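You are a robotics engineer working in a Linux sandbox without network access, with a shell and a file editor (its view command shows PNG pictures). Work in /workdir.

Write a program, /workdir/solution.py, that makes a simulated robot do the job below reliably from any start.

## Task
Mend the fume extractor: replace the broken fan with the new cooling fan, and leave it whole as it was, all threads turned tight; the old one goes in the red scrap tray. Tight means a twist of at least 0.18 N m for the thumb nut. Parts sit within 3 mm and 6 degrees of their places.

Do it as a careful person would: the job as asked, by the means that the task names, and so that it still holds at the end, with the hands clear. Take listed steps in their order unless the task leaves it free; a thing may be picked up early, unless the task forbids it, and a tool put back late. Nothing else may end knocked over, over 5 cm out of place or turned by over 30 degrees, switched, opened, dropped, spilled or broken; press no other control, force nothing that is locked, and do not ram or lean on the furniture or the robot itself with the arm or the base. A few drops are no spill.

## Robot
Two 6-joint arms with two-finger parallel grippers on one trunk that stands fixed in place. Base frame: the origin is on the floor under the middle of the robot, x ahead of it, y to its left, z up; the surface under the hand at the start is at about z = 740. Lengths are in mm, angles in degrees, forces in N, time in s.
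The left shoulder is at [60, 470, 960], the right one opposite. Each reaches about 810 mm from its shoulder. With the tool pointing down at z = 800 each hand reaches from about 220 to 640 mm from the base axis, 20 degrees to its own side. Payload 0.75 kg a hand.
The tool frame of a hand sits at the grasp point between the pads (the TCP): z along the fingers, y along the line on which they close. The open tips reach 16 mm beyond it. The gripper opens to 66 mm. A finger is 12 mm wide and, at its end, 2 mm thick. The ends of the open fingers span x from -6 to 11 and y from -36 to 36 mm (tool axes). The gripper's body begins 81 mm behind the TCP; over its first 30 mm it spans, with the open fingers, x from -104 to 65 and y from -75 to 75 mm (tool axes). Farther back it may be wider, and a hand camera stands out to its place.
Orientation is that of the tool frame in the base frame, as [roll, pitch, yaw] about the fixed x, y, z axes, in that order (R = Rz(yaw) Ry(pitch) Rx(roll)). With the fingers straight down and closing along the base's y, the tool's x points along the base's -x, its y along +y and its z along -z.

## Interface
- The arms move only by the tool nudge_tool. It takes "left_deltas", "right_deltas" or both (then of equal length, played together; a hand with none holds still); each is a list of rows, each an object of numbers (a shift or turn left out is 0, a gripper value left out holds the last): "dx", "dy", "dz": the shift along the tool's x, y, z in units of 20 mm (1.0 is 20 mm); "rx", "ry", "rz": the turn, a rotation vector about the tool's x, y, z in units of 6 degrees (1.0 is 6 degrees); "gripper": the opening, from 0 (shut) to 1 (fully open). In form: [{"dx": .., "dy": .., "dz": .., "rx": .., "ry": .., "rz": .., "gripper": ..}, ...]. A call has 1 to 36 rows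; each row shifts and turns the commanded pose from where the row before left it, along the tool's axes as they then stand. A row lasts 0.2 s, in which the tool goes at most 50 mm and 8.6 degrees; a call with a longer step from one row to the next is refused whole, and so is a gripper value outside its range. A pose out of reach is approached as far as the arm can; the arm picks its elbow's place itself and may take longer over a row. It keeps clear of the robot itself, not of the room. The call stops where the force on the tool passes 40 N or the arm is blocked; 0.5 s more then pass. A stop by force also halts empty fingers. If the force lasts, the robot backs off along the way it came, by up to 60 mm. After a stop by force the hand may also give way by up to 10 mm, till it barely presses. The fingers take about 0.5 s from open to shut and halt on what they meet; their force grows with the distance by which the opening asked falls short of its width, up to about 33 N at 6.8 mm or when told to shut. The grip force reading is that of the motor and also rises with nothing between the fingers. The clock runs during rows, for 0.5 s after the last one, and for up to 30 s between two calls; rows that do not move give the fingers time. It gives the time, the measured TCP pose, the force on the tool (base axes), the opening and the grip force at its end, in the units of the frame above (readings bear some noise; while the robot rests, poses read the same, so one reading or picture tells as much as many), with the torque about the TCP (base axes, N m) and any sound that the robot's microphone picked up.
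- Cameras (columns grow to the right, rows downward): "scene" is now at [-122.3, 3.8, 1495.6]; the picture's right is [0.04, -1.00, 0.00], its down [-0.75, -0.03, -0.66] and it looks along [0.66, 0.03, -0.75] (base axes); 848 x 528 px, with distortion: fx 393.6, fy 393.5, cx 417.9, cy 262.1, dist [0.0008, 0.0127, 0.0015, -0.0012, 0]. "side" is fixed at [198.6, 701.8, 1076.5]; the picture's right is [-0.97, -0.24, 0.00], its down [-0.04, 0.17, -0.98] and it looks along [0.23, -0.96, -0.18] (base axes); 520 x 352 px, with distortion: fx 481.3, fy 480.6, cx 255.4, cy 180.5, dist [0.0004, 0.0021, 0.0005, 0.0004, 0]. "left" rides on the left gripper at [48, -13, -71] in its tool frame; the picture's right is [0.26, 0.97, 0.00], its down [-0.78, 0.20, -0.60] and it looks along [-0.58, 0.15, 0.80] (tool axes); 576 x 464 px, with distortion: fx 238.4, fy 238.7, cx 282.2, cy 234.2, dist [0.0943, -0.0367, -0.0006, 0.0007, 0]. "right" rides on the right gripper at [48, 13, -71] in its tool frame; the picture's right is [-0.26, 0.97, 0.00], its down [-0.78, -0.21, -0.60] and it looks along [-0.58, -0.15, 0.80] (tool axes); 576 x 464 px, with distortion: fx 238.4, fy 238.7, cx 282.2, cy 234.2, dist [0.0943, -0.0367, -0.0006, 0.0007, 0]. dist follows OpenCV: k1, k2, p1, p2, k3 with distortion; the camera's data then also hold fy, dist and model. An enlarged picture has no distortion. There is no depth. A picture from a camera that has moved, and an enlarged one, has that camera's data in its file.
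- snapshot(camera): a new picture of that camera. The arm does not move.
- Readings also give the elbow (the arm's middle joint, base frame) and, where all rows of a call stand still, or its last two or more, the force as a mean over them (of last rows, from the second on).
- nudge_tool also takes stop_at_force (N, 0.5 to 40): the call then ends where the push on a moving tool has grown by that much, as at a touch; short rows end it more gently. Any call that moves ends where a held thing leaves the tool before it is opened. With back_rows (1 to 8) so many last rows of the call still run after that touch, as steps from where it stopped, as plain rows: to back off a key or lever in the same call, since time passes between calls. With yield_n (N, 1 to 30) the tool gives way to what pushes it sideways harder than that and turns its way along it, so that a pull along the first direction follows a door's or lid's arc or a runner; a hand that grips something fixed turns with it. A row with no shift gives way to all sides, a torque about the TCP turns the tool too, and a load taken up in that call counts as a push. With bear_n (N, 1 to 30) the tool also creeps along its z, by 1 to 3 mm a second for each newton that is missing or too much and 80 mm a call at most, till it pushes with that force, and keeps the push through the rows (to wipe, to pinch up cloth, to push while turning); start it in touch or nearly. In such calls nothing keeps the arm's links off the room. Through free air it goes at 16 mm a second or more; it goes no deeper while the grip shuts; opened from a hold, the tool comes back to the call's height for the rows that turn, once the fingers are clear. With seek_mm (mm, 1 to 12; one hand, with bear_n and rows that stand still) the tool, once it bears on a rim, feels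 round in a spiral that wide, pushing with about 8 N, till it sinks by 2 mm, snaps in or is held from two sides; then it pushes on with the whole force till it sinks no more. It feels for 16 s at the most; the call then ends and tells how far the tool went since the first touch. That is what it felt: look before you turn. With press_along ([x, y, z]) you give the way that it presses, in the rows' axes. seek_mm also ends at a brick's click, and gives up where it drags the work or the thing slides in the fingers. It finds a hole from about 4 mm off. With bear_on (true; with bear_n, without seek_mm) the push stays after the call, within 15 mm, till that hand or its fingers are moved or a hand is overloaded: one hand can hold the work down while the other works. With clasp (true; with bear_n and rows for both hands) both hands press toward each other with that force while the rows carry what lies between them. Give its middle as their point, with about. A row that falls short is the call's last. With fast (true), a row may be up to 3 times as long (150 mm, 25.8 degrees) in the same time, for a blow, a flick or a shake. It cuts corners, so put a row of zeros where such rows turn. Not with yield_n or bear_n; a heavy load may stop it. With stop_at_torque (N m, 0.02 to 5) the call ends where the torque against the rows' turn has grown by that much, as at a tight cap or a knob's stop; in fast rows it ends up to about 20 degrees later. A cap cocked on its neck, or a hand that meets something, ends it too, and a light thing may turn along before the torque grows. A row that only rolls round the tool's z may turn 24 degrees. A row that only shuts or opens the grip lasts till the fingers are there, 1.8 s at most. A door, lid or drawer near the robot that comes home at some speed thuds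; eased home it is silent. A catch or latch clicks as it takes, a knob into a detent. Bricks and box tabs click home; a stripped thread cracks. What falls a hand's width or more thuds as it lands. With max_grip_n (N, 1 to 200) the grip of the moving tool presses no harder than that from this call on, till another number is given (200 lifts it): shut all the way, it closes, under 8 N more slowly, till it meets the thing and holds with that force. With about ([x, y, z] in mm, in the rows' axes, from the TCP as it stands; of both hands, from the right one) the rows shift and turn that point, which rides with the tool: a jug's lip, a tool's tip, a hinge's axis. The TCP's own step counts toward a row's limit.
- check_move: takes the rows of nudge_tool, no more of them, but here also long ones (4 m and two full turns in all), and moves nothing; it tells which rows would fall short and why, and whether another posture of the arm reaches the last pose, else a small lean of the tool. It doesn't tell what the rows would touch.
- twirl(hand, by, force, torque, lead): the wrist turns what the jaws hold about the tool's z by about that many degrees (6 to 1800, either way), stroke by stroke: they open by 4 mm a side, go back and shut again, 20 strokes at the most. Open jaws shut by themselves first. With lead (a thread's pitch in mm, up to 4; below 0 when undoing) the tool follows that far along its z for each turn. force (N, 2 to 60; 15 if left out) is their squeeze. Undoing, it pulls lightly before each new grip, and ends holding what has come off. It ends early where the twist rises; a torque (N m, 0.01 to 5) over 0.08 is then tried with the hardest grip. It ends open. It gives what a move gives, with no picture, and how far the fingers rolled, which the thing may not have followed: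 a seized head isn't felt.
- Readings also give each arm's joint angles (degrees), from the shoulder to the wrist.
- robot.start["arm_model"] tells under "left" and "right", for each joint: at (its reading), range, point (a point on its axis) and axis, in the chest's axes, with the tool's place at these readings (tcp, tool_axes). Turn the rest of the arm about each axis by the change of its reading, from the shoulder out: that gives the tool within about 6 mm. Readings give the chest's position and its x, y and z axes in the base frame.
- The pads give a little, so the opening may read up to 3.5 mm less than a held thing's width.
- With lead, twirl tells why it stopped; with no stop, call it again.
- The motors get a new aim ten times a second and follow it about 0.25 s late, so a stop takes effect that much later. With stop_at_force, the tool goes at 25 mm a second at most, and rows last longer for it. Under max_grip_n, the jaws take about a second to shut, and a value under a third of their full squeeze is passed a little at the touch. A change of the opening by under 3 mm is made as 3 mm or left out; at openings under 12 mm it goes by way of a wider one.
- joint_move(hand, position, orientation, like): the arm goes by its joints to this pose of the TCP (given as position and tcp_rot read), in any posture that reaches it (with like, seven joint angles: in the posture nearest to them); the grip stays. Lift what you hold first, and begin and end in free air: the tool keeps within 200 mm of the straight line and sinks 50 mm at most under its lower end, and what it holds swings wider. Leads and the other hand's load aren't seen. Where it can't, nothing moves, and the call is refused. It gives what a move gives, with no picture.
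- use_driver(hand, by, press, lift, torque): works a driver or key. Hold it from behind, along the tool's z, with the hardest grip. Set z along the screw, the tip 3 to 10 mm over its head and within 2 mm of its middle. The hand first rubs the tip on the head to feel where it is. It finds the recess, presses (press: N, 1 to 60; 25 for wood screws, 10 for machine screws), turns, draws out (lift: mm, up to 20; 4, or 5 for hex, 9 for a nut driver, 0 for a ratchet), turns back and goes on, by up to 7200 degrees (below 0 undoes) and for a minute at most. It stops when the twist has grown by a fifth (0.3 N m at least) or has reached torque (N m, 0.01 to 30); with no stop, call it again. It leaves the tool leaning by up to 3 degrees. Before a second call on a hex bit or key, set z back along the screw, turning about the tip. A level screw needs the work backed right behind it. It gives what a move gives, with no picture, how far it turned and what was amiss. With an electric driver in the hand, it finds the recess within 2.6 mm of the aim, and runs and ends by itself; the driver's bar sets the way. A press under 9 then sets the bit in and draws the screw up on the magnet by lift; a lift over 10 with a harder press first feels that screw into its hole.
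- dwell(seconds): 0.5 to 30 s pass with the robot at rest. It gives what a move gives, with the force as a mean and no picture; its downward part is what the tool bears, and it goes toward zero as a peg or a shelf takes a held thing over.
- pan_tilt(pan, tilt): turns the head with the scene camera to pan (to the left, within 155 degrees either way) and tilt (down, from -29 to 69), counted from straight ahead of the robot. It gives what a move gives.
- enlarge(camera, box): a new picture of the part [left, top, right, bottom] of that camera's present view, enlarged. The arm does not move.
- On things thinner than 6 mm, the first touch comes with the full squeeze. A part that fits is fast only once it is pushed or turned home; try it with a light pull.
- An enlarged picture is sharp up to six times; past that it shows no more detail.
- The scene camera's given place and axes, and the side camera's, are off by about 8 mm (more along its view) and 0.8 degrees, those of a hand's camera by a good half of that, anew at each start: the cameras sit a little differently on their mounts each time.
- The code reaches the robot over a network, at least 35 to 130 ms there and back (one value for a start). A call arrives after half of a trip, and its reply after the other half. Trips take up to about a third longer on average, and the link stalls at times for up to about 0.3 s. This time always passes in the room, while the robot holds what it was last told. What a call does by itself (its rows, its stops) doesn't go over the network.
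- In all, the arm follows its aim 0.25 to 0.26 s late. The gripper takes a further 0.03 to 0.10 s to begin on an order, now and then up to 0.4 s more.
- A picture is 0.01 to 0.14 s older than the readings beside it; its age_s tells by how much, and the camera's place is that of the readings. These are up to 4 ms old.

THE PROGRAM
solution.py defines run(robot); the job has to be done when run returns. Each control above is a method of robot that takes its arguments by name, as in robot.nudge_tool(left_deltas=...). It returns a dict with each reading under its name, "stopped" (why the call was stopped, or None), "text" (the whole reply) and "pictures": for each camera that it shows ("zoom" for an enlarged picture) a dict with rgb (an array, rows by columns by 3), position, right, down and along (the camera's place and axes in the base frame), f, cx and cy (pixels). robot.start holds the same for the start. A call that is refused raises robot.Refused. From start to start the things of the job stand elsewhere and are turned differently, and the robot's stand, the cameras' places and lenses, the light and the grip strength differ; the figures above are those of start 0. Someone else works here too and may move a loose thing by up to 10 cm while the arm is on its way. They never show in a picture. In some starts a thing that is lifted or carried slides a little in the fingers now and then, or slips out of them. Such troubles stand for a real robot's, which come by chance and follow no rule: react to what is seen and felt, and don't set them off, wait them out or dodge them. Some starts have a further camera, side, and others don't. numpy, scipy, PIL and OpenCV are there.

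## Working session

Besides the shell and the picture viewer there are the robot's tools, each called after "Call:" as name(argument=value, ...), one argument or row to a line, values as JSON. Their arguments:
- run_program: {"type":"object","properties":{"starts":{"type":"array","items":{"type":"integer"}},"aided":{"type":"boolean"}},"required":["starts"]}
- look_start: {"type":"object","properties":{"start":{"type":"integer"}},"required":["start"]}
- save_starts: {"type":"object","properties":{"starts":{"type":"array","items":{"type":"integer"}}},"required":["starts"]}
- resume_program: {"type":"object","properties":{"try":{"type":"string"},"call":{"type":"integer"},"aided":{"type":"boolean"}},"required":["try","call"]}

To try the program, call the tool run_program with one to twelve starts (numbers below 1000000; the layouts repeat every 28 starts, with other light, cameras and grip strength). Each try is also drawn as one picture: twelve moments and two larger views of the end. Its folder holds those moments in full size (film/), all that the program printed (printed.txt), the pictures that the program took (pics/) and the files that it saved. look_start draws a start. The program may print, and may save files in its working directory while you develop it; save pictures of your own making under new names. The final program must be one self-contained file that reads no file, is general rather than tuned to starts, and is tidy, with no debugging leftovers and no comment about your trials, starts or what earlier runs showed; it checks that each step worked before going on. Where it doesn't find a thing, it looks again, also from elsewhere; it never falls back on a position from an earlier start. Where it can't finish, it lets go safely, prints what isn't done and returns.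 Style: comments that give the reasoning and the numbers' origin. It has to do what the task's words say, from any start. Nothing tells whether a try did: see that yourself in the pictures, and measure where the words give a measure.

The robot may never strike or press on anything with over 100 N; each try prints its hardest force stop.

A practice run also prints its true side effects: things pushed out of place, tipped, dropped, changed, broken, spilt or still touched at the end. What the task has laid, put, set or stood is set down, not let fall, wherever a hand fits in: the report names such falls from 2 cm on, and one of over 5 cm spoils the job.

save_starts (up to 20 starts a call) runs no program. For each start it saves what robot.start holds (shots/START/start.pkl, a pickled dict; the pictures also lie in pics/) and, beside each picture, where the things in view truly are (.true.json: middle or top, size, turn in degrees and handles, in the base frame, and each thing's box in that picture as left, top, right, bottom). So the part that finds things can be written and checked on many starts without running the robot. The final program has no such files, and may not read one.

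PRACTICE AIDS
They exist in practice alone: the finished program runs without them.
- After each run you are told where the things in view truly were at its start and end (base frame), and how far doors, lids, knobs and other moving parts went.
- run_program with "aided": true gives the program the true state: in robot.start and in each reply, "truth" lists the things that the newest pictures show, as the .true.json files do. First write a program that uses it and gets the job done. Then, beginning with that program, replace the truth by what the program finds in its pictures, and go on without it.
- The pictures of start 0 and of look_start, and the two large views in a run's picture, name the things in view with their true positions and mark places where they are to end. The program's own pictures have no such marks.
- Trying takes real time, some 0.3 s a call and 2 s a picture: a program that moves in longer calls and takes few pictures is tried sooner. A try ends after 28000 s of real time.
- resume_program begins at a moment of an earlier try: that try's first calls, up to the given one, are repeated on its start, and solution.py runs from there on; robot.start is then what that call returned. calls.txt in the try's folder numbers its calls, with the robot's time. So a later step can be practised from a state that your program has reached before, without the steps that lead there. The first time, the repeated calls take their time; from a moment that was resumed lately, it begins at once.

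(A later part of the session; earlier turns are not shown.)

```bash
cd /workdir/dev; wc -l p*.py h.py; cat p8_job.py
```

```text
   85 p1_geom.py
  325 p2_vision.py
   45 p3_kin.py
  140 p4_shapes.py
  291 p5_hand.py
  252 p6_bench.py
  179 p7_plan.py
  525 p8_job.py
   14 pic.py
   79 h.py
 1935 total


# ----------------------------------------------------------------------------------------------
# The job
# ----------------------------------------------------------------------------------------------

FIRM, GENTLE = 200.0, 15.0  # grip limits in N: none, and enough to spin a free nut
TOUCHING = np.zeros(3)  # the force for a move that may touch but isn't to push
TRIES = 5
THREAD = 5.8  # mm above the grille at which a nut's thread begins to bear
STROKE = 300.0  # the wrist rolls 175 degrees either way; a stroke moves a nut by 0.8 mm
TWIST = 0.29  # N m, read twice; the joint's friction and the noise take up to 0.08 of that, and 0.18 is asked


class Job:
    def __init__(self, robot):
        self.bench = Bench(robot)
        self.plan = Planner(self.bench)
        self.home = None  # where the extractor stood at first
        self.fan_side = None  # the seat of the broken fan

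    # -- getting about

    def rise(self, hand):
        """The way straight up to the height for travel, drawing in if the arm would be too stretched there."""
        top = raised(hand.pose())
        top[:3, 3] -= max(6 - hand.slack(top), 0) * 1.2 * unit(hand.wrist(top) * [1, 1, 0])
        return [top] if hand.pose()[2, 3] < TRAVEL_Z - 5 else []

    def park(self, hand):
        """Beside the board, out of the other hand's and the scene camera's way."""
        goal = upright((310, 420 * hand.side, 980), -10 * hand.side) @ DOWN
        if norm(hand.miss(goal)) > 40:
            hand.move(*self.rise(hand), goal, step=40)

    def travel(self, hand, goal, opening=None):
        """Come down on the goal from above."""
        for other in self.bench.hands:
            if other is not hand:
                self.park(other)
        hand.move(*self.rise(hand), raised(goal), opening=opening, step=35 if self.bench.load(hand) is None else 20)
        if goal[2, 3] < TRAVEL_Z:
            hand.move(goal, step=15)

    def survey(self, *things):
        """Find the loose things: with the scene camera, and what that doesn't show with the hands' cameras."""
        bench = self.bench
        for hand in bench.hands:
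            self.park(hand)
        points = bench.board_points(50, 20)
        missing = bench.survey(bench.scene_view([points, points + 100 * UP]), things or bench.loose())
        for hand, x in [(hand, x) for x in (420, 320) for hand in bench.hands[::-1]]:
            if missing:
                self.travel(hand, self.lookout(hand, x, 160, bench.board))
                missing = bench.survey(hand.view(), missing)
        if missing:
            raise Trouble(f"the {missing[0].name} was not found")

    def lookout(self, hand, x, y, target):
        """A pose high over the hand's side of the board, the camera looking toward the target."""
        way = target[:2, 3] - (x, y * hand.side)
        return upright((x, y * hand.side, 930), np.degrees(np.arctan2(way[1], way[0]))) @ DOWN

    def calibrate(self, hand):
        """Learn how the hand's camera sits, and how far the arm is from its readings."""
        base = self.bench.base
        x, y = base.pose()[:2, 3]
        for nearer, aside in ((0, 140), (90, 130), (140, 40), (40, 190)):
            self.travel(hand, self.lookout(hand, min(x, 430) - nearer, y * hand.side + aside, base.pose()), opening=66)
            try:
                hand.find_fingers()
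                return self.bench.look(hand, base, within=45, least=0.7)  # 6 degrees at 250 mm, and 15 mm
            except Trouble as trouble:
                print(f"Looking from elsewhere, since {trouble}.")
        raise Trouble(f"the {hand.name} hand's camera could not be calibrated")

    def get_ready(self):
        bench = self.bench
        for hand in bench.hands:
            hand.rebase()
            self.park(hand)
        bench.level_scene()
        self.survey(bench.base)
        for hand in bench.hands:
            self.calibrate(hand)
        self.survey()
        self.home = bench.base.pose()

    # -- taking and leaving things

    def grasp(self, hand, thing, tool):
        """Bring the tool to this pose on the thing, looking on the way down, and take hold."""
        bench, root = self.bench, thing.root()
        grip = inv(thing.pose()) @ tool
        clear = thing.shape().tops[:, 2].max() - grip[2, 3] + TIP + 9  # the tips are then 9 mm above it
        self.travel(hand, shift(z=clear + 35) @ tool, self.plan.opening(thing))
        bench.look(hand, root)
        hand.place(shift(z=clear) @ thing.pose() @ grip, within=2, height=3, tries=2)
        view = bench.look(hand, root)
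        if root is not thing:
            bench.measure(view, thing, [1.5, 1.5, 3, 2, 2, 2 if thing.period else 0])
        hand.place(shift(z=clear) @ thing.pose() @ grip, within=1.2, height=4, tries=2)
        hand.move(thing.pose() @ grip, step=6, force=TOUCHING)
        if abs(hand.miss(thing.pose() @ grip)[2]) > 2:
            hand.move(thing.pose() @ grip, force=TOUCHING)
        if hand.miss(thing.pose() @ grip)[2] > 4.5:
            raise Trouble(f"the fingers did not get down beside the {thing.name}")
        hand.play([hand.rest(), 0], max_grip_n=FIRM)
        if not self.holds(hand, thing):
            raise Trouble(f"the fingers did not close on the {thing.name}")
        thing.put(hand, inv(hand.pose()) @ thing.pose())
        root.doubt = np.maximum(root.doubt, [1, 1, 0, 0, 0, 1])

    def holds(self, hand, thing):
        """The pads give a little, so the gap may read 3.5 mm less than the thing's width."""
        width = 2 * (self.bench.stack if thing is self.bench.base else thing).half[1]
        return width - 4 < hand.gap() < width + 2.5

    def lift(self, hand, height):
        """Straight up and slowly, to clear pegs and studs."""
        hand.move(shift(z=height) @ hand.pose(), step=4, force=UP * 0.5)

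    def release(self, hand, thing, host=None):
        """Open and go up till the fingers are clear."""
        bench = self.bench
        pose = thing.pose()
        hand.play([hand.rest(), self.plan.opening(thing)])
        if host is None:
            bench.lay(thing, pose, 2)
        else:
            thing.put(host, inv(host.pose()) @ pose)
            host.doubt = np.maximum(host.doubt, [1, 1, 0, 0, 0, 1])
        top = pose[2, 3] + thing.shape().tops[:, 2].max()
        hand.move(shift(z=top + TIP + 12 - hand.pose()[2, 3]) @ hand.pose(), step=7, force=TOUCHING)

    def pick(self, thing, stop, lean=90):
        """Take the thing so that it can be left at the stop with no more lean, if need be by way of free spots.

        Gives the hand and the pose that was chosen at the stop."""
        grips = self.plan.grips(thing, lean)
        for _ in range(4):
            choice = self.plan.fetch(thing, grips, stop)
            if choice is not None:
                return self.take(thing, *choice)
            self.set_down(*self.take(thing, *self.plan.relay(thing, grips, stop)))
        raise Trouble(f"the {thing.name} gets no nearer to its place")

    def take(self, thing, hand, grip, poses):
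        on_studs = thing is self.bench.stack and thing.host is self.bench.base
        self.grasp(hand, thing, poses[0] @ grip)
        self.lift(hand, 68 if on_studs else 16)
        self.bench.look(hand)
        return hand, poses[1]

    def put_aside(self, hand, looking=True):
        """Set the hand's load down on the nearest free spot."""
        thing = self.bench.load(hand)
        choice = self.plan.choose(thing, [inv(thing.local)], self.plan.free_spots(thing, thing.pose()[:3, 3]), hands=[hand])
        if choice is None:
            raise Trouble(f"there is no room for the {thing.name}")
        self.set_down(hand, choice[2][0], looking=looking)

    def set_down(self, hand, pose, host=None, looking=True):
        """Leave the hand's load at this pose on the board, or in the tray."""
        bench, thing = self.bench, self.bench.load(hand)
        local = pose if host is None else inv(host.pose()) @ pose

        def at(height):
            return shift(z=height) @ (local if host is None else host.pose() @ local) @ inv(thing.local)
        self.travel(hand, at(25 if host is None else 55))
        if looking:
            bench.look(hand, host)
        hand.move(at(8), step=8)
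        hand.move(at(-3), step=3, force=TOUCHING)
        self.release(hand, thing, host)
        if looking:
            view = bench.look(hand, thing.root())
            if host is not None:
                bench.measure(view, thing, [5, 5, 3, 3, 3, 5], reach=10)

    def land(self, hand, seat, top, observe):
        """Lower the load onto pins whose tips are `top` mm over its seat, till it is well on them.

        Their tips guide it from about 1.5 mm off. Where it stays up, the soft arm presses with 6 N at most,
        and the next try aims a little aside, since the cameras may be out by as much."""
        base, thing = self.bench.base, self.bench.load(hand)
        ends = np.outer(SIDES, [0.8 * thing.half[0] * bool(thing.period), 0, 0])

        def tips():
            return base.pose() @ shift(*aside, top) @ seat

        def offsets():
            return apply(inv(tips()) @ thing.pose(), ends) - ends

        def is_on():
            observe()
            return offsets()[:, 2].max() < -2
        for aside in ((0, 0), (0, 0), (0, 1), (0, -1), (1, 0), (-1, 0)):
            hand.place(shift(z=5) @ tips() @ inv(thing.local), step=4, within=2, height=2.5, tries=2)
            for _ in range(5):
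                observe()
                if np.linalg.norm(offsets()[:, :2], axis=1).max() < 0.8:
                    break
                hand.trim(thing.pose(), tips())
            for _ in range(int((offsets()[:, 2].mean() + 10) / 1.5)):
                if offsets()[:, 2].mean() > -3.5:
                    hand.trim(thing.pose(), tips(), sink=1.5)
            if is_on():
                return
            if thing is not self.bench.stack:  # that would swing in the fingers once one end had found its stud
                hand.seek()
                if is_on():
                    return
            hand.move(shift(z=7 - offsets()[:, 2].min()) @ hand.pose(), step=3, force=TOUCHING)
        raise Trouble(f"the {thing.name} does not go on its pins")

    # -- sliding the extractor

    def slide(self, goal):
        """At 10 N it is too heavy to carry, so it is slid, with 6 N of its weight taken off its rubber feet."""
        bench, base = self.bench, self.bench.base
        choice = self.plan.slide_plan(goal)
        if choice is None:
            raise Trouble("the extractor can't be slid to its place")
        hand, grip = choice
        self.grasp(hand, base, base.pose() @ grip)
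        for pull in (4, 6, 8, 10, 12, 14):  # the soft arm stops 2.5 mm short for each newton that is missing
            start = levelled(base.pose(), BOARD_Z)
            if near(start, goal, 8, 6):
                break
            way = goal[:3, 3] - start[:3, 3]
            count = int(max(norm(way) / 5, angle_of(inv(start) @ goal) / 2.5)) + 1
            hand.move(*(between(start, goal, k / count) @ inv(base.local) for k in range(1, count + 1)),
                      force=min(pull, norm(way) / 1.5) * unit(way) + 6 * UP)
        self.release(hand, base)
        bench.look(hand, base, within=30)

    def make_room(self):
        """Bring the extractor within reach, and the new fan out of its way first if it has to be."""
        bench, fan = self.bench, self.bench.new_fan
        for _ in range(5):
            goal = self.plan.working_pose()
            if goal is None:
                self.set_down(*self.pick(fan, self.plan.free_spots(fan, (bench.tray.pose()[:3, 3] + fan.pose()[:3, 3]) / 2)))
            elif near(bench.base.pose(), goal, 10, 8):
                return
            else:
                self.slide(goal)
        raise Trouble("the extractor could not be brought within reach")

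    def slide_home(self):
        for _ in range(4):
            if near(self.bench.base.pose(), self.home, 20, 12):  # 50 mm and 30 degrees would be out of place
                return
            self.slide(self.home)
        raise Trouble("the extractor did not slide back")

    # -- the nuts

    def nut_hand(self, side):
        tool = self.bench.base.pose() @ nut_seat(side) @ NUT_GRIP
        return max(self.bench.hands, key=lambda hand: hand.slack(tool))

    def stroke_start(self, hand, nut, angle):
        """The tool on the nut, rolled back by half of the coming stroke."""
        tool = levelled(nut.pose(), nut.pose()[2, 3]) @ NUT_GRIP
        return upright(nut.pose()[:3, 3], hand.bearing(tool) + angle / 2) @ NUT_GRIP

    def nut_lift(self, hand, side, turned=True):
        """Look how many mm the nut stands above the grille.

        The camera tells the way to the nut far better than its distance. So the line of sight is cut
        with the nut's known height before it is turned, which tells where its stud is, and later with that stud."""
        bench, base, nut = self.bench, self.bench.base, self.bench.nuts[side]
        base.doubt = np.maximum(base.doubt, [0.7, 0.7, 0, 0, 0, 1])
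        view, before = bench.look(hand, base, without=nut), nut.local[:3, 3]
        bench.measure(view, nut, [1.5, 1.5, 3, 0.5, 0.5, 0])
        eye = (inv(base.pose()) @ view.pose)[:3, 3] - NUT_H * UP
        ray, known = nut.local[:3, 3] - eye, [0, 1] if turned else [2]
        nut.local = shift(*(eye + ray * ((before - eye)[known] @ ray[known]) / (ray[known] @ ray[known])))
        return (inv(nut_seat(side)) @ nut.local)[2, 3]

    def reach_nut(self, hand, side, angle):
        nut = self.bench.nuts[side]
        self.travel(hand, shift(z=45) @ self.stroke_start(hand, nut, angle), self.plan.opening(nut))
        self.bench.look(hand, self.bench.base)
        hand.place(shift(z=18) @ self.stroke_start(hand, nut, angle), within=2, height=3, tries=2)
        return self.nut_lift(hand, side, turned=False)

    def comes_off(self, hand, side):
        """Pull at the gripped nut, too lightly to lift the extractor; let go of it if it doesn't follow."""
        bench, nut, seated = self.bench, self.bench.nuts[side], hand.pose()
        on_stud = nut.local
        nut.put(hand, NUT_GRIP)
        try:
            hand.move(shift(z=8) @ seated, step=3, force=TOUCHING)
            bench.look(hand, bench.base)
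            if (inv(bench.base.pose() @ nut_seat(side)) @ nut.pose())[2, 3] > 10:
                return True
        except Trouble as trouble:
            print(f"Taking hold of the nut anew, since {trouble}.")
        nut.put(bench.base, on_stud)
        hand.move(seated, step=3, force=TOUCHING)
        hand.play([hand.rest(), self.plan.opening(nut)])
        return False

    def unscrew(self, side):
        bench, nut, hand = self.bench, self.bench.nuts[side], self.nut_hand(side)
        if nut.host is not bench.base:
            return
        lift, spare = self.reach_nut(hand, side, -STROKE), 4
        for _ in range(20):
            hand.place(self.stroke_start(hand, nut, -STROKE), tries=2)
            aim = hand.rest()
            # A free nut rises no farther. Four strokes after it seemed nearly free it surely is.
            spare -= lift > THREAD - 1.6
            if spare > 0:
                hand.play([aim, 0, hand.rolled(aim, -STROKE), self.plan.opening(nut), aim], max_grip_n=FIRM if lift < 0.5 else GENTLE)
                lift = self.nut_lift(hand, side)
                continue
            hand.play([aim, 0, hand.rolled(aim, -STROKE)], max_grip_n=GENTLE)
            if self.comes_off(hand, side):
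                self.lift(hand, 10)
                return self.put_aside(hand)
            lift, spare = self.reach_nut(hand, side, -STROKE), 3
        raise Trouble("the nut does not come undone")

    def start_nut(self, side):
        """Set a loose nut on its stud."""
        bench, nut, base = self.bench, self.bench.nuts[side], self.bench.base
        hand, pose = self.pick(nut, Stop(nut.turns(base.pose() @ nut_seat(side)), base), lean=0)
        seat = inv(base.pose()) @ pose
        self.travel(hand, pose @ shift(z=70) @ inv(nut.local))
        bench.look(hand, base)  # from up here the camera sees the extractor's outline, not just the slots
        hand.move(base.pose() @ seat @ shift(z=26) @ inv(nut.local), step=12)
        bench.look(hand, base)
        self.land(hand, seat, STUD_TOP - DECK_Z - STACK_H, lambda: bench.look(hand, base))
        hand.move(base.pose() @ seat @ shift(z=THREAD - 3) @ inv(nut.local), step=2.5, force=TOUCHING)
        self.release(hand, nut, base)
        nut.local = nut_seat(side, THREAD)

    def screw_on(self, side):
        nut, quick = self.bench.nuts[side], 0
        if nut.host is not self.bench.base:
            self.start_nut(side)
            quick = 5  # of the 7 strokes that it takes; a quick one on a seated nut would drag the extractor round
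        hand = self.nut_hand(side)
        self.reach_nut(hand, side, STROKE)
        for stroke in range(quick + 12):
            if stroke < quick:
                quick, tight = 0 if self.spin_on(hand, nut) else quick, False
            else:
                tight = self.tighten(hand, nut)
            lift = self.nut_lift(hand, side)
            if tight and lift < 3.5:  # the camera is good to about 2 mm in height
                nut.local = nut_seat(side)
                return hand.move(shift(z=30) @ hand.pose(), step=10)
        raise Trouble("the nut does not come tight")

    def spin_on(self, hand, nut):
        """One quick, light stroke; tells whether the nut got hard to turn before its end."""
        hand.place(self.stroke_start(hand, nut, STROKE), tries=2)
        aim = hand.rest()
        pressed = aim + hand.pushing(aim, -3 * UP)
        snug = hand.play([aim, 0, pressed, hand.rolled(pressed, STROKE)], max_grip_n=GENTLE, stop_at_torque=0.15)
        back = hand.rest()
        hand.play([back, self.plan.opening(nut), np.r_[back[:5], aim[5]]])
        return snug

    def tighten(self, hand, nut):
        """One stroke with the full grip, in steps that shrink as the twist grows; tells whether the nut is tight.

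        Once it is snug the twist grows by up to 0.027 N m a degree, and at 0.45 N m the whole extractor would turn."""
        hand.place(self.stroke_start(hand, nut, STROKE) @ shift(-1), tries=2)  # nearer the middle of the pads
        first = hand.rest()
        hand.play([first, 0], max_grip_n=FIRM)
        start, turned, twists = hand.pose(), 0.0, [0.0, 0.0]
        while turned < STROKE - 10 and min(twists[-2:]) < TWIST and self.holds(hand, nut) and norm(hand.miss(start)[:2]) < 6:
            step = np.clip((0.4 - max(twists[-3:])) / 0.027, 2.0, 13.0)
            hand.play([hand.rolled(hand.aim, step)] * 2)
            turned += step
            twists.append(hand.read("torque")[2])
        tight = min(twists[-2:]) >= TWIST and self.holds(hand, nut)
        back = hand.rest()
        hand.play([back, self.plan.opening(nut), np.r_[back[:5], first[5]]])
        return tight

    # -- the cover and the fans

    def open_cover(self):
        bench, stack = self.bench, self.bench.stack
        if stack.host is bench.base:
            self.set_down(*self.pick(stack, self.plan.free_spots(stack, stack.pose()[:3, 3])))

    def find_broken(self):
        bench, base = self.bench, self.bench.base
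        for hand in bench.hands:
            self.park(hand)
        view = bench.scene_view(apply(base.pose(), [(120 * x, 70 * y, z) for x, y in SQUARE for z in (0, 100)]))
        broken = [side for side in SIDES if not bench.is_white(view, base.pose() @ fan_seat(side))]
        if len(broken) != 1:
            raise Trouble("it is not plain which fan is broken")
        self.fan_side = broken[0]
        bench.old_fan.put(base, fan_seat(self.fan_side))
        bench.kept_fan.put(base, fan_seat(-self.fan_side))

    def scrap_fan(self):
        bench = self.bench
        if bench.old_fan.host is not bench.tray:
            poses = [bench.tray.pose() @ shift(z=TRAY_FLOOR) @ turn("z", a) for a in range(0, 360, 15)]
            self.set_down(*self.pick(bench.old_fan, Stop(poses, bench.tray)), bench.tray)

    def fit_fan(self):
        bench, base, fan = self.bench, self.bench.base, self.bench.new_fan
        hand, pose = self.pick(fan, Stop(fan.turns(base.pose() @ fan_seat(self.fan_side)), base), lean=23)
        seat = inv(base.pose()) @ pose
        # The fans stand only 1 mm apart, so it passes its neighbour's top 3 mm farther out.
        for height in (70, 30, 14):
            goal = base.pose() @ shift(3 * self.fan_side, 0, height) @ seat @ inv(fan.local)
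            if height == 70:
                self.travel(hand, goal)
            else:
                hand.move(goal, step=8)
            bench.look(hand, base)
        self.land(hand, seat, 6, lambda: bench.look(hand, base))  # the pegs are 6 mm high
        hand.move(base.pose() @ seat @ shift(z=-3) @ inv(fan.local), step=2.5, force=TOUCHING)
        self.release(hand, fan, base)
        bench.measure(bench.look(hand, base, without=fan), fan, [3, 3, 4, 4, 4, 4])
        off = inv(seat) @ fan.local
        if norm(off[:3, 3]) > 2 or angle_of(off) > 4:
            raise Trouble("the new fan does not sit on its pegs")
        fan.local = seat

    def watch_cover(self):
        """The cover hides the base from its own hand's camera, so two other cameras compare them.

        Neither tells distance well, but they look from different sides."""
        bench, base, stack = self.bench, self.bench.base, self.bench.stack
        hand, guess = stack.host, stack.pose()
        points = [apply(t.pose(), [(x * t.half[0], y * t.half[1], z) for x, y in SQUARE for z in (0, 50)]) for t in (base, stack)]
        information, pull = [], []
        for view, tilt in ((bench.scene_view(points), 0.15), (bench.other(hand).close_view(points), 3)):
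            hiders = view.hiders + [(make_jaws(hand.gap()).joined(GRIPPER), inv(view.pose) @ hand.pose())]
            fit = sight(bench.masked(view, hiders, base), base.shape(True), base.shape(), base.pose(), 20, [10, 10, 10, tilt, tilt, 3])
            if fit.share > GOOD_FIT:
                view.pose = base.pose() @ inv(fit.pose) @ view.pose
                fit = sight(bench.masked(view, hiders, stack), PLAIN_STACK, STACK, guess, 8, [4, 4, 4, 3, 3, 3])
            if fit.share > GOOD_FIT:
                information.append(fit.information)
                pull.append(fit.information @ twist(inv(guess) @ fit.pose))
        if not information:
            raise Trouble("the cover can't be made out from the side")
        stiffness = np.diag(1 / np.r_[5, 5, 2, np.radians([3, 3, 3])] ** 2)
        stack.local = stack.local @ untwist(np.linalg.solve(sum(information) + stiffness, sum(pull)))

    def close_cover(self):
        bench, base, stack = self.bench, self.bench.base, self.bench.stack
        if stack.host is base:
            return
        hand, pose = self.pick(stack, Stop([base.pose() @ STACK_SEAT], base), lean=23)
        self.travel(hand, pose @ shift(z=76) @ inv(stack.local))
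        watcher, (x, y) = bench.other(hand), pose[:2, 3]
        watcher.move(self.lookout(watcher, x - 30, y * watcher.side + 270, pose) @ shift(z=20) @ turn("y", 18), step=40)
        for _ in range(3):
            self.watch_cover()
            self.land(hand, STACK_SEAT, STUD_TOP - DECK_Z, self.watch_cover)
            # From here the studs guide it, and a correction would only jam it. Their play lets its
            # rim catch on the fans, so it first goes just past their tops.
            seated = shift(z=base.pose()[2, 3] + DECK_Z - stack.pose()[2, 3]) @ hand.pose()
            if all(self.sinks_to(hand, shift(z=height) @ seated) for height in (FAN_H - 10, -2)):
                self.release(hand, stack, base)
                stack.local = STACK_SEAT
                return
            self.lift(hand, 68 - hand.miss(seated)[2])
        raise Trouble("the cover does not go down on the studs")

    def sinks_to(self, hand, goal):
        hand.move(goal, step=3, force=TOUCHING)
        return hand.miss(goal)[2] < 6

    # -- the whole

    def let_go(self):
        """Put down what is still held, note what has slipped out, and take the hands out of the way."""
        bench = self.bench
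        for hand in bench.hands:
            thing = bench.load(hand)
            if thing is bench.base:
                self.release(hand, thing)
            elif thing is not None and self.holds(hand, thing):
                self.put_aside(hand, looking=False)
            elif thing is not None:
                bench.lay(thing, levelled(thing.pose(), BOARD_Z), 10)
            if hand.gap() < 36:
                hand.play([hand.rest(), 38])
        for hand in sorted(bench.hands, key=lambda hand: -hand.pose()[2, 3]):
            self.park(hand)

    def attempt(self, step):
        """Do a step; after trouble, let go, see where things are now and try it again."""
        for left in range(TRIES)[::-1]:
            try:
                return step()
            except Trouble as trouble:
                if not left:
                    raise
                print(f"Trying again, since {trouble}.")
            self.let_go()
            if self.home is not None:
                self.survey()

    def steps(self):
        return [("find the things", self.get_ready),
                ("bring the extractor within reach", self.make_room),
                ("take off the first nut", lambda: self.unscrew(-1)),
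                ("take off the second nut", lambda: self.unscrew(1)),
                ("lift off the cover", self.open_cover),
                ("find the broken fan", self.find_broken),
                ("put the broken fan in the scrap tray", self.scrap_fan),
                ("fit the new fan", self.fit_fan),
                ("put the cover back", self.close_cover),
                ("screw on the first nut", lambda: self.screw_on(1)),
                ("screw on the second nut", lambda: self.screw_on(-1)),
                ("slide the extractor back", self.slide_home),
                ("clear the hands", self.survey)]
```

```bash
cd /workdir/dev; cat p5_hand.py p7_plan.py
```

```text
# ----------------------------------------------------------------------------------------------
# One arm: where it truly is, and how it gets somewhere
# ----------------------------------------------------------------------------------------------

DOWN = turn("y", 180)  # the tool pointing down, its camera on the -x side
ROW_KEYS = ("dx", "dy", "dz", "rx", "ry", "rz")
ARM, WRIST = 605.0, 199.7  # from the shoulder to the wrist when stretched, and from there to the TCP
# Degrees by which each joint stays behind its command, measured by moving to and fro at 500 mm
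# of reach: SAG whichever way it moved, DRAG in the way it moved.
SAG = np.array([0.0, -1.25, -0.37, 0.0, 0.0, 0.0])
DRAG = np.array([0.11, 0.93, 0.48, 0.17, 0.24, 0.12])
STIFFNESS = np.array([200.0, 200.0, 200.0, 40.0, 40.0, 10.0])  # N m per radian


class Trouble(Exception):
    """A step did not go as planned."""


class Link:
    """The robot with its latest readings."""

    def __init__(self, robot):
        self.robot, self.state = robot, robot.start

    def call(self, name, **arguments):
        try:
            reply = getattr(self.robot, name)(**arguments)
        except self.robot.Refused as refusal:
            raise Trouble(f"{name} was refused: {refusal}") from None
        if "left_position" in reply:
            self.state = reply
        return reply

    def picture(self, camera, box=None):
        if box is None:
            return View(self.call("snapshot", camera=camera)["pictures"][camera])
        return View(self.call("enlarge", camera=camera, box=[int(round(b)) for b in box])["pictures"]["zoom"])


class Hand:
    def __init__(self, link, name):
        self.link, self.name, self.side = link, name, 1 if name == "left" else -1
        start = link.state
        chest = frame(np.array(start["chest axes"], float).T, start["chest position"])
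        self.chain = Chain(start["arm_model"][name], chest)
        self.aim = self.chain.home.copy()  # the commanded pose, as joint angles
        self.mount = shift(48, -13 * self.side, -71) @ turn("xyz", [-36.64, 0, 90 - 14.84 * self.side])
        # The true pose is that of the readings with six joint offsets (radians) and a shift (mm).
        self.error = np.zeros(9)
        self.doubt = np.diag(np.r_[np.radians([0.6, 0.6, 0.8, 2, 2, 3]), 15, 15, 6] ** 2)
        self.fixed_at = self.angles()
        self.sag, self.drag = np.zeros(6), np.ones(6)  # how this arm differs from SAG and DRAG
        self.heading = np.zeros(6)  # which way each joint is being pulled
        self.camera = View(start["pictures"][name])

    def read(self, what):
        return self.link.state[f"{self.name}_{what}"]

    def angles(self):
        return np.array(self.read("joint angles"), float)[self.chain.used]

    def fine_angles(self):
        """The joint angles that go with the pose reading, which is the finer one in position."""
        q = self.chain.solve(self.reading(), self.angles())
        return self.angles() if q is None else q

    def gap(self):
        return float(self.read("finger_gap"))

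    def reading(self):
        return shift(*self.read("position")) @ turn("xyz", self.read("tcp_rot"))

    def pose(self):
        """Where the tool truly is."""
        q = self.angles()
        true = shift(*self.error[6:]) @ self.chain.pose(q + np.degrees(self.error[:6]))
        return true @ inv(self.chain.pose(q)) @ self.reading()

    def wrist(self, goals):
        """The way from the shoulder to the wrist, for one pose of the tool or many."""
        return goals[..., :3, 3] - WRIST * goals[..., :3, 2] - self.error[6:] - self.chain.points[1]

    def bearing(self, goals):
        wrist = self.wrist(goals)
        return np.degrees(np.arctan2(wrist[..., 1], wrist[..., 0]))

    def posture(self, goals):
        """About how far the wrist is bent down and its last joint is turned from the middle.

        Upper arm and forearm are nearly of one length, which tells the forearm's way."""
        wrist = self.wrist(goals)
        across, stretch = unit(np.cross(UP, wrist)), np.minimum(np.linalg.norm(wrist, axis=-1, keepdims=True) / ARM, 1)
        forearm = stretch * unit(wrist) + np.sqrt(1 - stretch ** 2) * np.cross(across, unit(wrist))
        hinge = np.cross(forearm, goals[..., :3, 2])
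        bend = np.arctan2(np.sum(hinge * across, -1), np.sum(forearm * goals[..., :3, 2], -1))
        roll = np.arctan2(-np.sum(hinge * goals[..., :3, 0], -1), np.sum(hinge * goals[..., :3, 1], -1))
        return np.degrees(bend), np.degrees(roll)

    def slack(self, goals):
        """By how many mm the wrist stays within the stretched arm's length."""
        return ARM - np.linalg.norm(self.wrist(goals), axis=-1)

    def solve(self, goal):
        """The joint readings at which the tool is truly at `goal`."""
        guess = [-self.side * self.bearing(goal), 15, 75, 0, 90, np.clip(self.side * self.posture(goal)[1], -170, 170)]
        q = self.chain.solve(shift(*-self.error[6:]) @ goal, guess) if self.slack(goal) > 3 else None
        if q is not None:
            q -= np.degrees(self.error[:6])
            if np.all((q > self.chain.range[:, 0] + 1) & (q < self.chain.range[:, 1] - 1)):
                return q
        raise Trouble(f"the {self.name} hand can't reach {np.round(goal[:3, 3])}")

    def rows(self, start, end):
        """The rows from one command to the next, each with the command that it ends at."""
        rolls = np.allclose(start[:5], end[:5], atol=1e-9)
        most = 23.5 if rolls else 8.0  # a row may turn by 8.6 degrees, or roll by 24, and go 50 mm
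        for count in itertools.count(max(1, int(np.ceil(np.abs(end - start).max() / most)))):
            aims = np.linspace(start, end, count + 1)
            poses = [self.chain.pose(q) for q in aims]
            steps = np.array([twist(inv(before) @ after) for before, after in zip(poses, poses[1:])])
            steps[:, 3:] = np.degrees(steps[:, 3:])
            if all(norm(step[:3]) < 45 and norm(step[3:]) < most + 0.1 for step in steps):
                rows = [dict(zip(ROW_KEYS, (step / [20, 20, 20, 6, 6, 6]).tolist())) for step in steps]
                return [({"rz": row["rz"]} if rolls else row, aim) for row, aim in zip(rows, aims[1:])]

    def play(self, path, opening=None, **options):
        """Command joint angles one after the other; a lone number in the path is a gap for the fingers.

        opening: a gap that they take on the way. Tells whether an asked-for stop on torque came."""
        plan, aim, self.heading = [], self.aim, np.zeros(6)
        for end in path:
            plan += [({"gripper": min(end / 66, 1.0)}, aim)] if np.isscalar(end) else self.rows(aim, end)
            aim = plan[-1][1]
        if opening is not None:
            plan[0][0]["gripper"] = opening / 66
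        for first in range(0, len(plan), 36):
            rows, aims = zip(*plan[first:first + 36])
            stopped = self.link.call("nudge_tool", **{f"{self.name}_deltas": list(rows)}, **options)["stopped"]
            self.aim = aims[-1]
            if stopped:
                self.rebase()
                if "torque" in stopped and "stop_at_torque" in options:
                    return True
                raise Trouble(f"the {self.name} hand was stopped: {stopped}")
        return False

    def line(self, start, end, step):
        """Joint angles along a straight line, in steps that fit a row."""
        A, B = self.chain.pose(start), self.chain.pose(end)
        poses = [self.chain.pose(q) for q in np.linspace(start, end, 5)]
        turned = sum(angle_of(inv(a) @ b) for a, b in zip(poses, poses[1:]))
        count = max(1, int(np.ceil(max(norm(B[:3, 3] - A[:3, 3]) / step, turned / 7.0))))
        path = []
        for share in np.arange(1, count + 1) / count:
            q = start + share * (end - start)
            straight = self.chain.solve(frame(self.chain.pose(q)[:3, :3], A[:3, 3] + share * (B[:3, 3] - A[:3, 3])), q)
            path.append(q if straight is None else straight)
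        return path

    def friction(self, q):
        """A joint comes to rest short of its command: by a sag, plus a drag in the way it moved."""
        _, points, _ = self.chain.joints(q)
        load = norm((points[4] - points[1])[:2]) / 500  # the shoulder's grows with the arm's lever
        return SAG * [1, load, 1, 1, 1, 1] + self.sag, DRAG * [1, load, 1, 1, 1, 1] * self.drag

    def rest(self):
        """The command that holds the arm where it is, with no joint pulling."""
        q = self.fine_angles()
        return q + self.friction(q)[0]

    def pushing(self, q, force):
        """What to add to the command so that the tool pushes with this force (N, base axes)."""
        T, points, axes = self.chain.joints(q)
        return np.degrees(np.cross(axes, T[:3, 3] - points) @ force / 1000 / STIFFNESS)

    def rebase(self):
        """Rows only add to the last command, so set that to a known pose."""
        self.aim = self.rest()
        pose = self.chain.pose(self.aim)
        self.link.call("joint_move", hand=self.name, position=pose[:3, 3].tolist(),
                       orientation=Rotation.from_matrix(pose[:3, :3]).as_euler("xyz", degrees=True).tolist(),
                       like=[float(a) for a in self.read("joint angles")])

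    def move(self, *goals, opening=None, step=30.0, force=None):
        """Go along straight lines, each joint commanded ahead by what its friction holds back.

        force: what the tool is to push with. Without one it touches nothing, so a miss tells of friction."""
        path, aims = [self.fine_angles()], []
        for goal in goals:
            first = len(path) - 1
            path += self.line(path[-1], self.solve(goal), step)
            for k in range(first + 1, len(path)):
                sag, drag = self.friction(path[k])
                heading = np.clip((path[k] - path[max(first, k - 8)]) / 0.08, -1, 1)
                aims.append(path[k] + sag + heading * drag + (0 if force is None else self.pushing(path[k], force)))
        self.play(aims + aims[-1:], opening)
        self.heading = np.trunc(heading)
        if force is None:
            short = np.clip(path[-1] - self.fine_angles(), -DRAG, DRAG)
            self.sag += 0.2 * short
            self.drag = np.clip(self.drag + 0.1 * heading * short / DRAG, 0.5, 1.6)

    def miss(self, goal):
        return self.pose()[:3, 3] - goal[:3, 3]

    def creep(self, change):
        """Turn the joints by small angles. One that goes on as before keeps its lag, so friction doesn't matter."""
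        q, way = self.fine_angles(), np.sign(change) * (np.abs(change) > 0.02)
        sag, drag = self.friction(q)
        heading = np.where(way == 0, self.heading, way)
        self.play([np.where(way == 0, self.aim, np.where(way == self.heading, self.aim, q + sag + 0.7 * way * drag) + change)] * 2)
        self.heading = heading

    def trim(self, pose, goal, sink=0.0):
        """Bring a pose that rides with the tool to the goal, sideways and in yaw, and `sink` mm down.

        The wrist does the former, since its short lever gives the finest steps, and the shoulder the latter."""
        _, points, axes = self.chain.joints(self.fine_angles())
        slopes = np.vstack([np.radians(np.cross(axes, pose[:3, 3] - self.error[6:] - points)).T, axes[:, 2]])
        change = np.array([0, -sink / slopes[2, 1], 0, 0, 0, 0])
        miss = np.r_[pose[:3, 3] - goal[:3, 3], np.degrees(twist(pose @ inv(goal))[5])] + slopes @ change
        change[3:] = np.linalg.solve(slopes[[0, 1, 3], 3:], -miss[[0, 1, 3]])
        self.creep(change)

    def place(self, goal, step=8.0, within=0.8, height=1.5, tries=4):
        """Move, and correct till the tool is so near sideways and in height."""
        for _ in range(tries):
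            miss = self.miss(goal)
            if abs(miss[2]) > height or norm(miss[:2]) > 2.5 or angle_of(inv(goal) @ self.pose()) > 2:
                self.move(goal, step=step)
            elif norm(miss[:2]) > within:
                self.trim(self.pose(), goal)

    def seek(self):
        """Press the load straight down and feel round in a small spiral till it sinks."""
        self.link.call("nudge_tool", **{f"{self.name}_deltas": [{"dz": 0.0}] * 4}, bear_n=6, seek_mm=3,
                       press_along=(-self.reading()[2, :3]).tolist())
        self.rebase()

    def rolled(self, aim, angle):
        """The command that rolls the tool about its z; a positive angle tightens a thread."""
        return aim - [0, 0, 0, 0, 0, self.side * angle]

    def view(self, box=None):
        view = self.link.picture(self.name, box)
        view.pose = self.pose() @ self.mount
        view.hiders = [(make_jaws(self.gap()), inv(self.mount))]
        return view

    def close_view(self, points):
        """An enlarged picture that holds these points."""
        self.camera.pose = self.pose() @ self.mount
        return self.view(self.camera.box(points, 14))

    def find_fingers(self):
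        """Learn how the camera sits on its mount from where it sees the open fingers."""
        view, fingers = self.view([150, 110, 430, 300]), make_fingers(self.gap())
        view.pose, view.hiders = self.mount, []
        fits = [fit_shape(view, fingers, slide_shape(view, fingers, shift(z=depth), 13)[0], [5, 5, 5, 0.4, 0.4, 0.4],
                          (4, 3, 2, 1, 0.6, 0.5), np.eye(4)) for depth in range(-9, 10, 3)]
        fit = max(fits, key=lambda fit: fit.share)
        if fit.share < 0.8:  # one finger alone gives up to two thirds
            raise Trouble(f"the {self.name} hand's camera does not show its fingers well")
        self.mount = inv(fit.pose) @ self.mount

    def fix(self, view, expected, doubt, fit):
        """A thing was expected here, within `doubt` (three mm, three degrees), and seen at fit.pose.

        Shares the difference between the arm's error and the thing (a Kalman step); gives its new pose."""
        q = self.angles()
        moved = min(1.0, 0.15 + np.abs(q - self.fixed_at).max() / 25)
        # The joints' play and sag change with the posture; the wrist's play is about 1.3 degrees.
        self.doubt += np.diag(np.r_[np.radians([0.25, 0.25, 0.3, 0.7, 0.7, 0.5]), 1, 1, 1] ** 2) * moved ** 2
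        _, points, axes = self.chain.joints(q + np.degrees(self.error[:6]))
        back = expected[:3, :3].T
        slopes = np.zeros((6, 9))
        slopes[:3, :6] = back @ np.cross(axes, expected[:3, 3] - self.error[6:] - points).T
        slopes[3:, :6] = back @ axes.T
        slopes[:3, 6:] = back
        loose = np.diag(np.r_[doubt[:3], np.radians(doubt[3:])] ** 2)
        weight = fit.information @ np.linalg.inv(np.eye(6) + loose @ fit.information)
        self.doubt = np.linalg.inv(np.linalg.inv(self.doubt) + slopes.T @ weight @ slopes)
        seen, before, step = inv(view.pose) @ fit.pose, self.error.copy(), np.zeros(9)
        for _ in range(4):
            miss = twist(inv(expected) @ self.pose() @ self.mount @ seen) - slopes @ step
            step = -self.doubt @ slopes.T @ weight @ miss
            self.error = before + step
        self.fixed_at, view.pose = q, self.pose() @ self.mount
        return expected @ untwist(loose @ weight @ twist(inv(expected) @ view.pose @ seen))


# ----------------------------------------------------------------------------------------------
# Choosing hands, grips and places
# ----------------------------------------------------------------------------------------------

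TRAVEL_Z = 900.0  # the nuts' tops are at 849, and a held part hangs up to 25 mm under the TCP
NUT_GRIP = shift(z=21) @ DOWN  # on the nut's axis, the fingertips 5 mm above what it stands on
SLACK = 13.0  # nearer to its full stretch than this, the arm is hard to steer


def grip_at(lean, x=0.0, z=13.0):
    """The tool's pose on a flat-sided thing. A lean about the closing line adds 3 mm of reach a degree."""
    return shift(x, 0, z) @ DOWN @ turn("y", lean) @ shift(*-PAD)


LEANS = (0, 8, -8, 16, -16, 23, -23, 30, -30, 36, -36)
# The whole extractor is held by its shroud, anywhere along it.
SLIDE_GRIPS = [grip_at(lean, x, DECK_Z + 13) for lean in (0, 12, -12, 24, -24) for x in (0, -25, 25, -50, 50)]


def strain(grip):
    """What a lean counts against a grip, on the scale of the planner's other scores."""
    return (tilt_of(grip) / 16) ** 2


def raised(tools):
    tools = np.array(tools)
    tools[..., 2, 3] = np.maximum(tools[..., 2, 3], TRAVEL_Z)
    return tools


def both_ways(pose):
    return np.array([pose, pose @ turn("z", 180)])


class Stop:
    """A place where a thing is to be taken or left: the poses that will do, and what it sits on there."""

    def __init__(self, poses, host=None, costs=0.0, room=15.0):
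        self.poses, self.host, self.costs, self.room = np.array(poses), host, costs, room


class Planner:
    def __init__(self, bench):
        self.bench = bench

    def opening(self, thing):
        """The fingers' gap around a thing: 5 mm or more a side, as far as the gripper opens."""
        return {0: 38.0, 90: 62.0, 180: 66.0}[thing.period]

    def grips(self, thing, most=90):
        """Those that lean by so many degrees at most. A nut is low, so the fingers go as deep as they can."""
        return [grip_at(lean, z=13 if thing.period else 10 + abs(lean) / 12) for lean in LEANS if abs(lean) <= most]

    def obstacles(self, *without):
        return np.vstack([np.zeros((0, 3))] + [apply(t.pose(), t.shape().tops) for t in self.bench.roots(without)])

    def ease(self, hand, tools):
        """0 for poses of the tool that the hand comes down on with ease, less for others, minus infinity if it can't."""
        slack = np.minimum(hand.slack(tools), hand.slack(raised(tools)))
        bend, roll = hand.posture(tools)
        able = (slack > SLACK) & (np.abs(roll) < 160) & (bend > 30) & (bend < 105)  # a straight wrist would whirl
        cramped = np.maximum(300 - tools[..., 0, 3], 0) / 40  # near the trunk
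        return np.where(able, -(np.maximum(40 - slack, 0) / 22) ** 2 - (roll / 220) ** 2 - cramped ** 2, -np.inf)

    def rate(self, hand, thing, grip, stop):
        """How well each pose of the stop suits this grip: by reach, and by room for fingers and gripper."""
        tools = stop.poses @ grip
        scores = self.ease(hand, tools) - stop.costs
        if stop.host is self.bench.base and thing.period:  # there, only the sides along the extractor are free
            scores[np.abs(tools[:, :3, 1] @ stop.host.pose()[:3, 1]) < 0.9] = -np.inf
        able = np.isfinite(scores)
        if able.any():
            column = Shape()
            column.block(*thing.half, min(thing.half.min(), 12) if thing.period == 0 else 3, 0, 120)
            others = self.obstacles(thing, stop.host)
            room = make_jaws(self.opening(thing)).joined(column, inv(grip)).clearance(tools[able], others)
            if stop.host is not None:
                others = np.vstack([others, apply(stop.host.pose(), stop.host.shape().tops)])
            above = np.minimum(GRIPPER.clearance(tools[able], others), GRIPPER.clearance(grip[None], thing.shape().tops))
            crowding = np.maximum(1 - room / stop.room, 0) ** 2 + np.maximum(1 - above / 15, 0) ** 2
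            scores[able] -= np.where((room > 1) & (above > 4), 4 * crowding, np.inf)
        return scores

    def choose(self, thing, grips, *stops, hands=None):
        """The best hand and grip for all these stops, with the thing's pose at each; None if there is none."""
        best, choice = -np.inf, None
        for hand in hands or self.bench.hands:
            for grip in grips:
                total, poses = -strain(grip), []
                for stop in stops:
                    if total > best:
                        scores = self.rate(hand, thing, grip, stop)
                        total += scores.max()
                        poses.append(stop.poses[np.argmax(scores)])
                if total > best:
                    best, choice = total, (hand, grip, poses)
        return choice

    def fetch(self, thing, grips, stop):
        """The same for taking the thing where it is now, from any of its like sides, to the stop."""
        here = Stop([thing.pose()], thing.host)
        return self.choose(thing, [turned @ grip for grip in grips for turned in thing.turns(np.eye(4))], here, stop)

    def free_spots(self, thing, near):
        """The places on the board where the whole thing has room, the nearer to a point the better."""
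        middles = self.bench.board_points(-10, 20).reshape(-1, 3)
        turned = [levelled(self.bench.board, 0)[:3, :3] @ turn("z", a)[:3, :3] for a in range(0, 360, 30)]
        poses = np.array([frame(rot, middle) for middle in middles[np.linalg.norm(middles - near, axis=1) < 330] for rot in turned])
        corners = np.array([[sx * thing.half[0], sy * thing.half[1], 0, 1] for sx, sy in SQUARE])
        poses = poses[self.bench.inset((corners @ poses.transpose(0, 2, 1))[..., :3]).min(1) > 8]
        return Stop(poses, costs=np.linalg.norm(poses[:, :2, 3] - near[:2], axis=1) / 100, room=45)

    def relay(self, thing, grips, stop):
        """The first leg on the way to a stop that no single grip gets the thing to, by one or two free spots."""
        middle = (thing.pose()[:3, 3] + stop.poses[0][:3, 3]) / 2
        for _ in range(2):
            spots = self.free_spots(thing, middle)
            onward = np.full(len(spots.poses), -np.inf)
            for hand in self.bench.hands:
                for grip in grips if thing.period < 180 else [flip @ grip for grip in grips for flip in both_ways(np.eye(4))]:
                    score = self.rate(hand, thing, grip, stop).max() - strain(grip)
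                    if np.isfinite(score):
                        onward = np.maximum(onward, score + self.rate(hand, thing, grip, spots))
            stop, grips = Stop(spots.poses, costs=-onward, room=25), self.grips(thing)
            choice = self.fetch(thing, grips, stop)
            if choice is not None:
                return choice
        raise Trouble(f"no hand can bring the {thing.name} to its place")

    def slide_plan(self, goal):
        """Hand, grip and the poses on the way for sliding the extractor to the goal; None if it can't be done."""
        base = self.bench.base
        way = np.array([between(base.pose(), goal, share) for share in np.linspace(0, 1, 7)])
        room = BASE.clearance(way, self.obstacles(base) * [1, 1, 0] + (BOARD_Z + 20) * UP)
        if room.min() < min(10, room[0] - 1, room[-1] - 1):
            return None
        best, choice = -np.inf, None
        for hand in self.bench.hands:
            for grip in [flip @ grip for grip in SLIDE_GRIPS for flip in both_ways(np.eye(4))]:
                total = -strain(grip) - (grip[0, 3] / 60) ** 2
                if total + self.ease(hand, way @ grip).min() > best:
                    total += self.rate(hand, base, grip, Stop(way)).min()
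                    if total > best:
                        best, choice = total, (hand, grip)
        return choice

    def working_pose(self):
        """Where the extractor should stand for the repair, as near as may be to where it does.

        A nut needs an upright tool, which only reaches 580 mm; the cover and the fans allow a lean."""
        bench, base = self.bench, self.bench.base
        now = base.pose()
        poses = np.array([now] + [upright((x, y, BOARD_Z), yaw_of(now) + a) for x in range(340, 500, 10)
                                  for y in range(-100, 121, 10) for a in range(-120, 121, 10)])

        def easiest(seat, grips, left_cost=0.0, right_cost=0.0):
            return np.max([self.ease(hand, poses @ seat @ turned @ grip) - strain(grip) - cost
                           for hand, cost in zip(bench.hands, (left_cost, right_cost))
                           for grip in grips for turned in both_ways(np.eye(4))], 0)
        # The tray and the new fan crowd the right side: the cover had best go to the left one, and
        # the right hand had best change the fan. A lean the other way would put its camera on a stud.
        scores = easiest(STACK_SEAT, self.grips(bench.stack, 16), right_cost=3)
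        for side in SIDES:
            scores += 1.5 * easiest(nut_seat(side), [NUT_GRIP])
            scores += 0.6 * easiest(fan_seat(side), [grip_at(lean) for lean in (0, 8, 16, 23)], left_cost=5)
        corners = np.array([[90 * sx, 42 * sy, 0, 1] for sx, sy in SQUARE])
        overhang = np.maximum(-bench.inset((corners @ poses.transpose(0, 2, 1))[..., :3]).min(1), 0)
        turned = np.abs(wrap(np.degrees(np.arctan2(poses[:, 1, 0], poses[:, 0, 0])) - yaw_of(now)))
        scores[1:] -= (1.0 + np.linalg.norm(poses[:, :2, 3] - now[:2, 3], axis=1) / 100 + turned / 60 + overhang / 25)[1:]
        scores[bench.inset(poses[:, :3, 3]) < 35] = -np.inf
        ranked = [k for k in np.argsort(-scores) if np.isfinite(scores[k])]
        room = BASE.clearance(poses[ranked], self.obstacles(base) * [1, 1, 0] + (BOARD_Z + 20) * UP)
        scores[ranked] -= np.where(room > 10, np.maximum(1 - room / 40, 0) * 2, np.inf)
        for k in np.argsort(-scores)[:300]:
            if np.isfinite(scores[k]) and (k == 0 or self.slide_plan(poses[k])):
                return poses[k]
        return None
```

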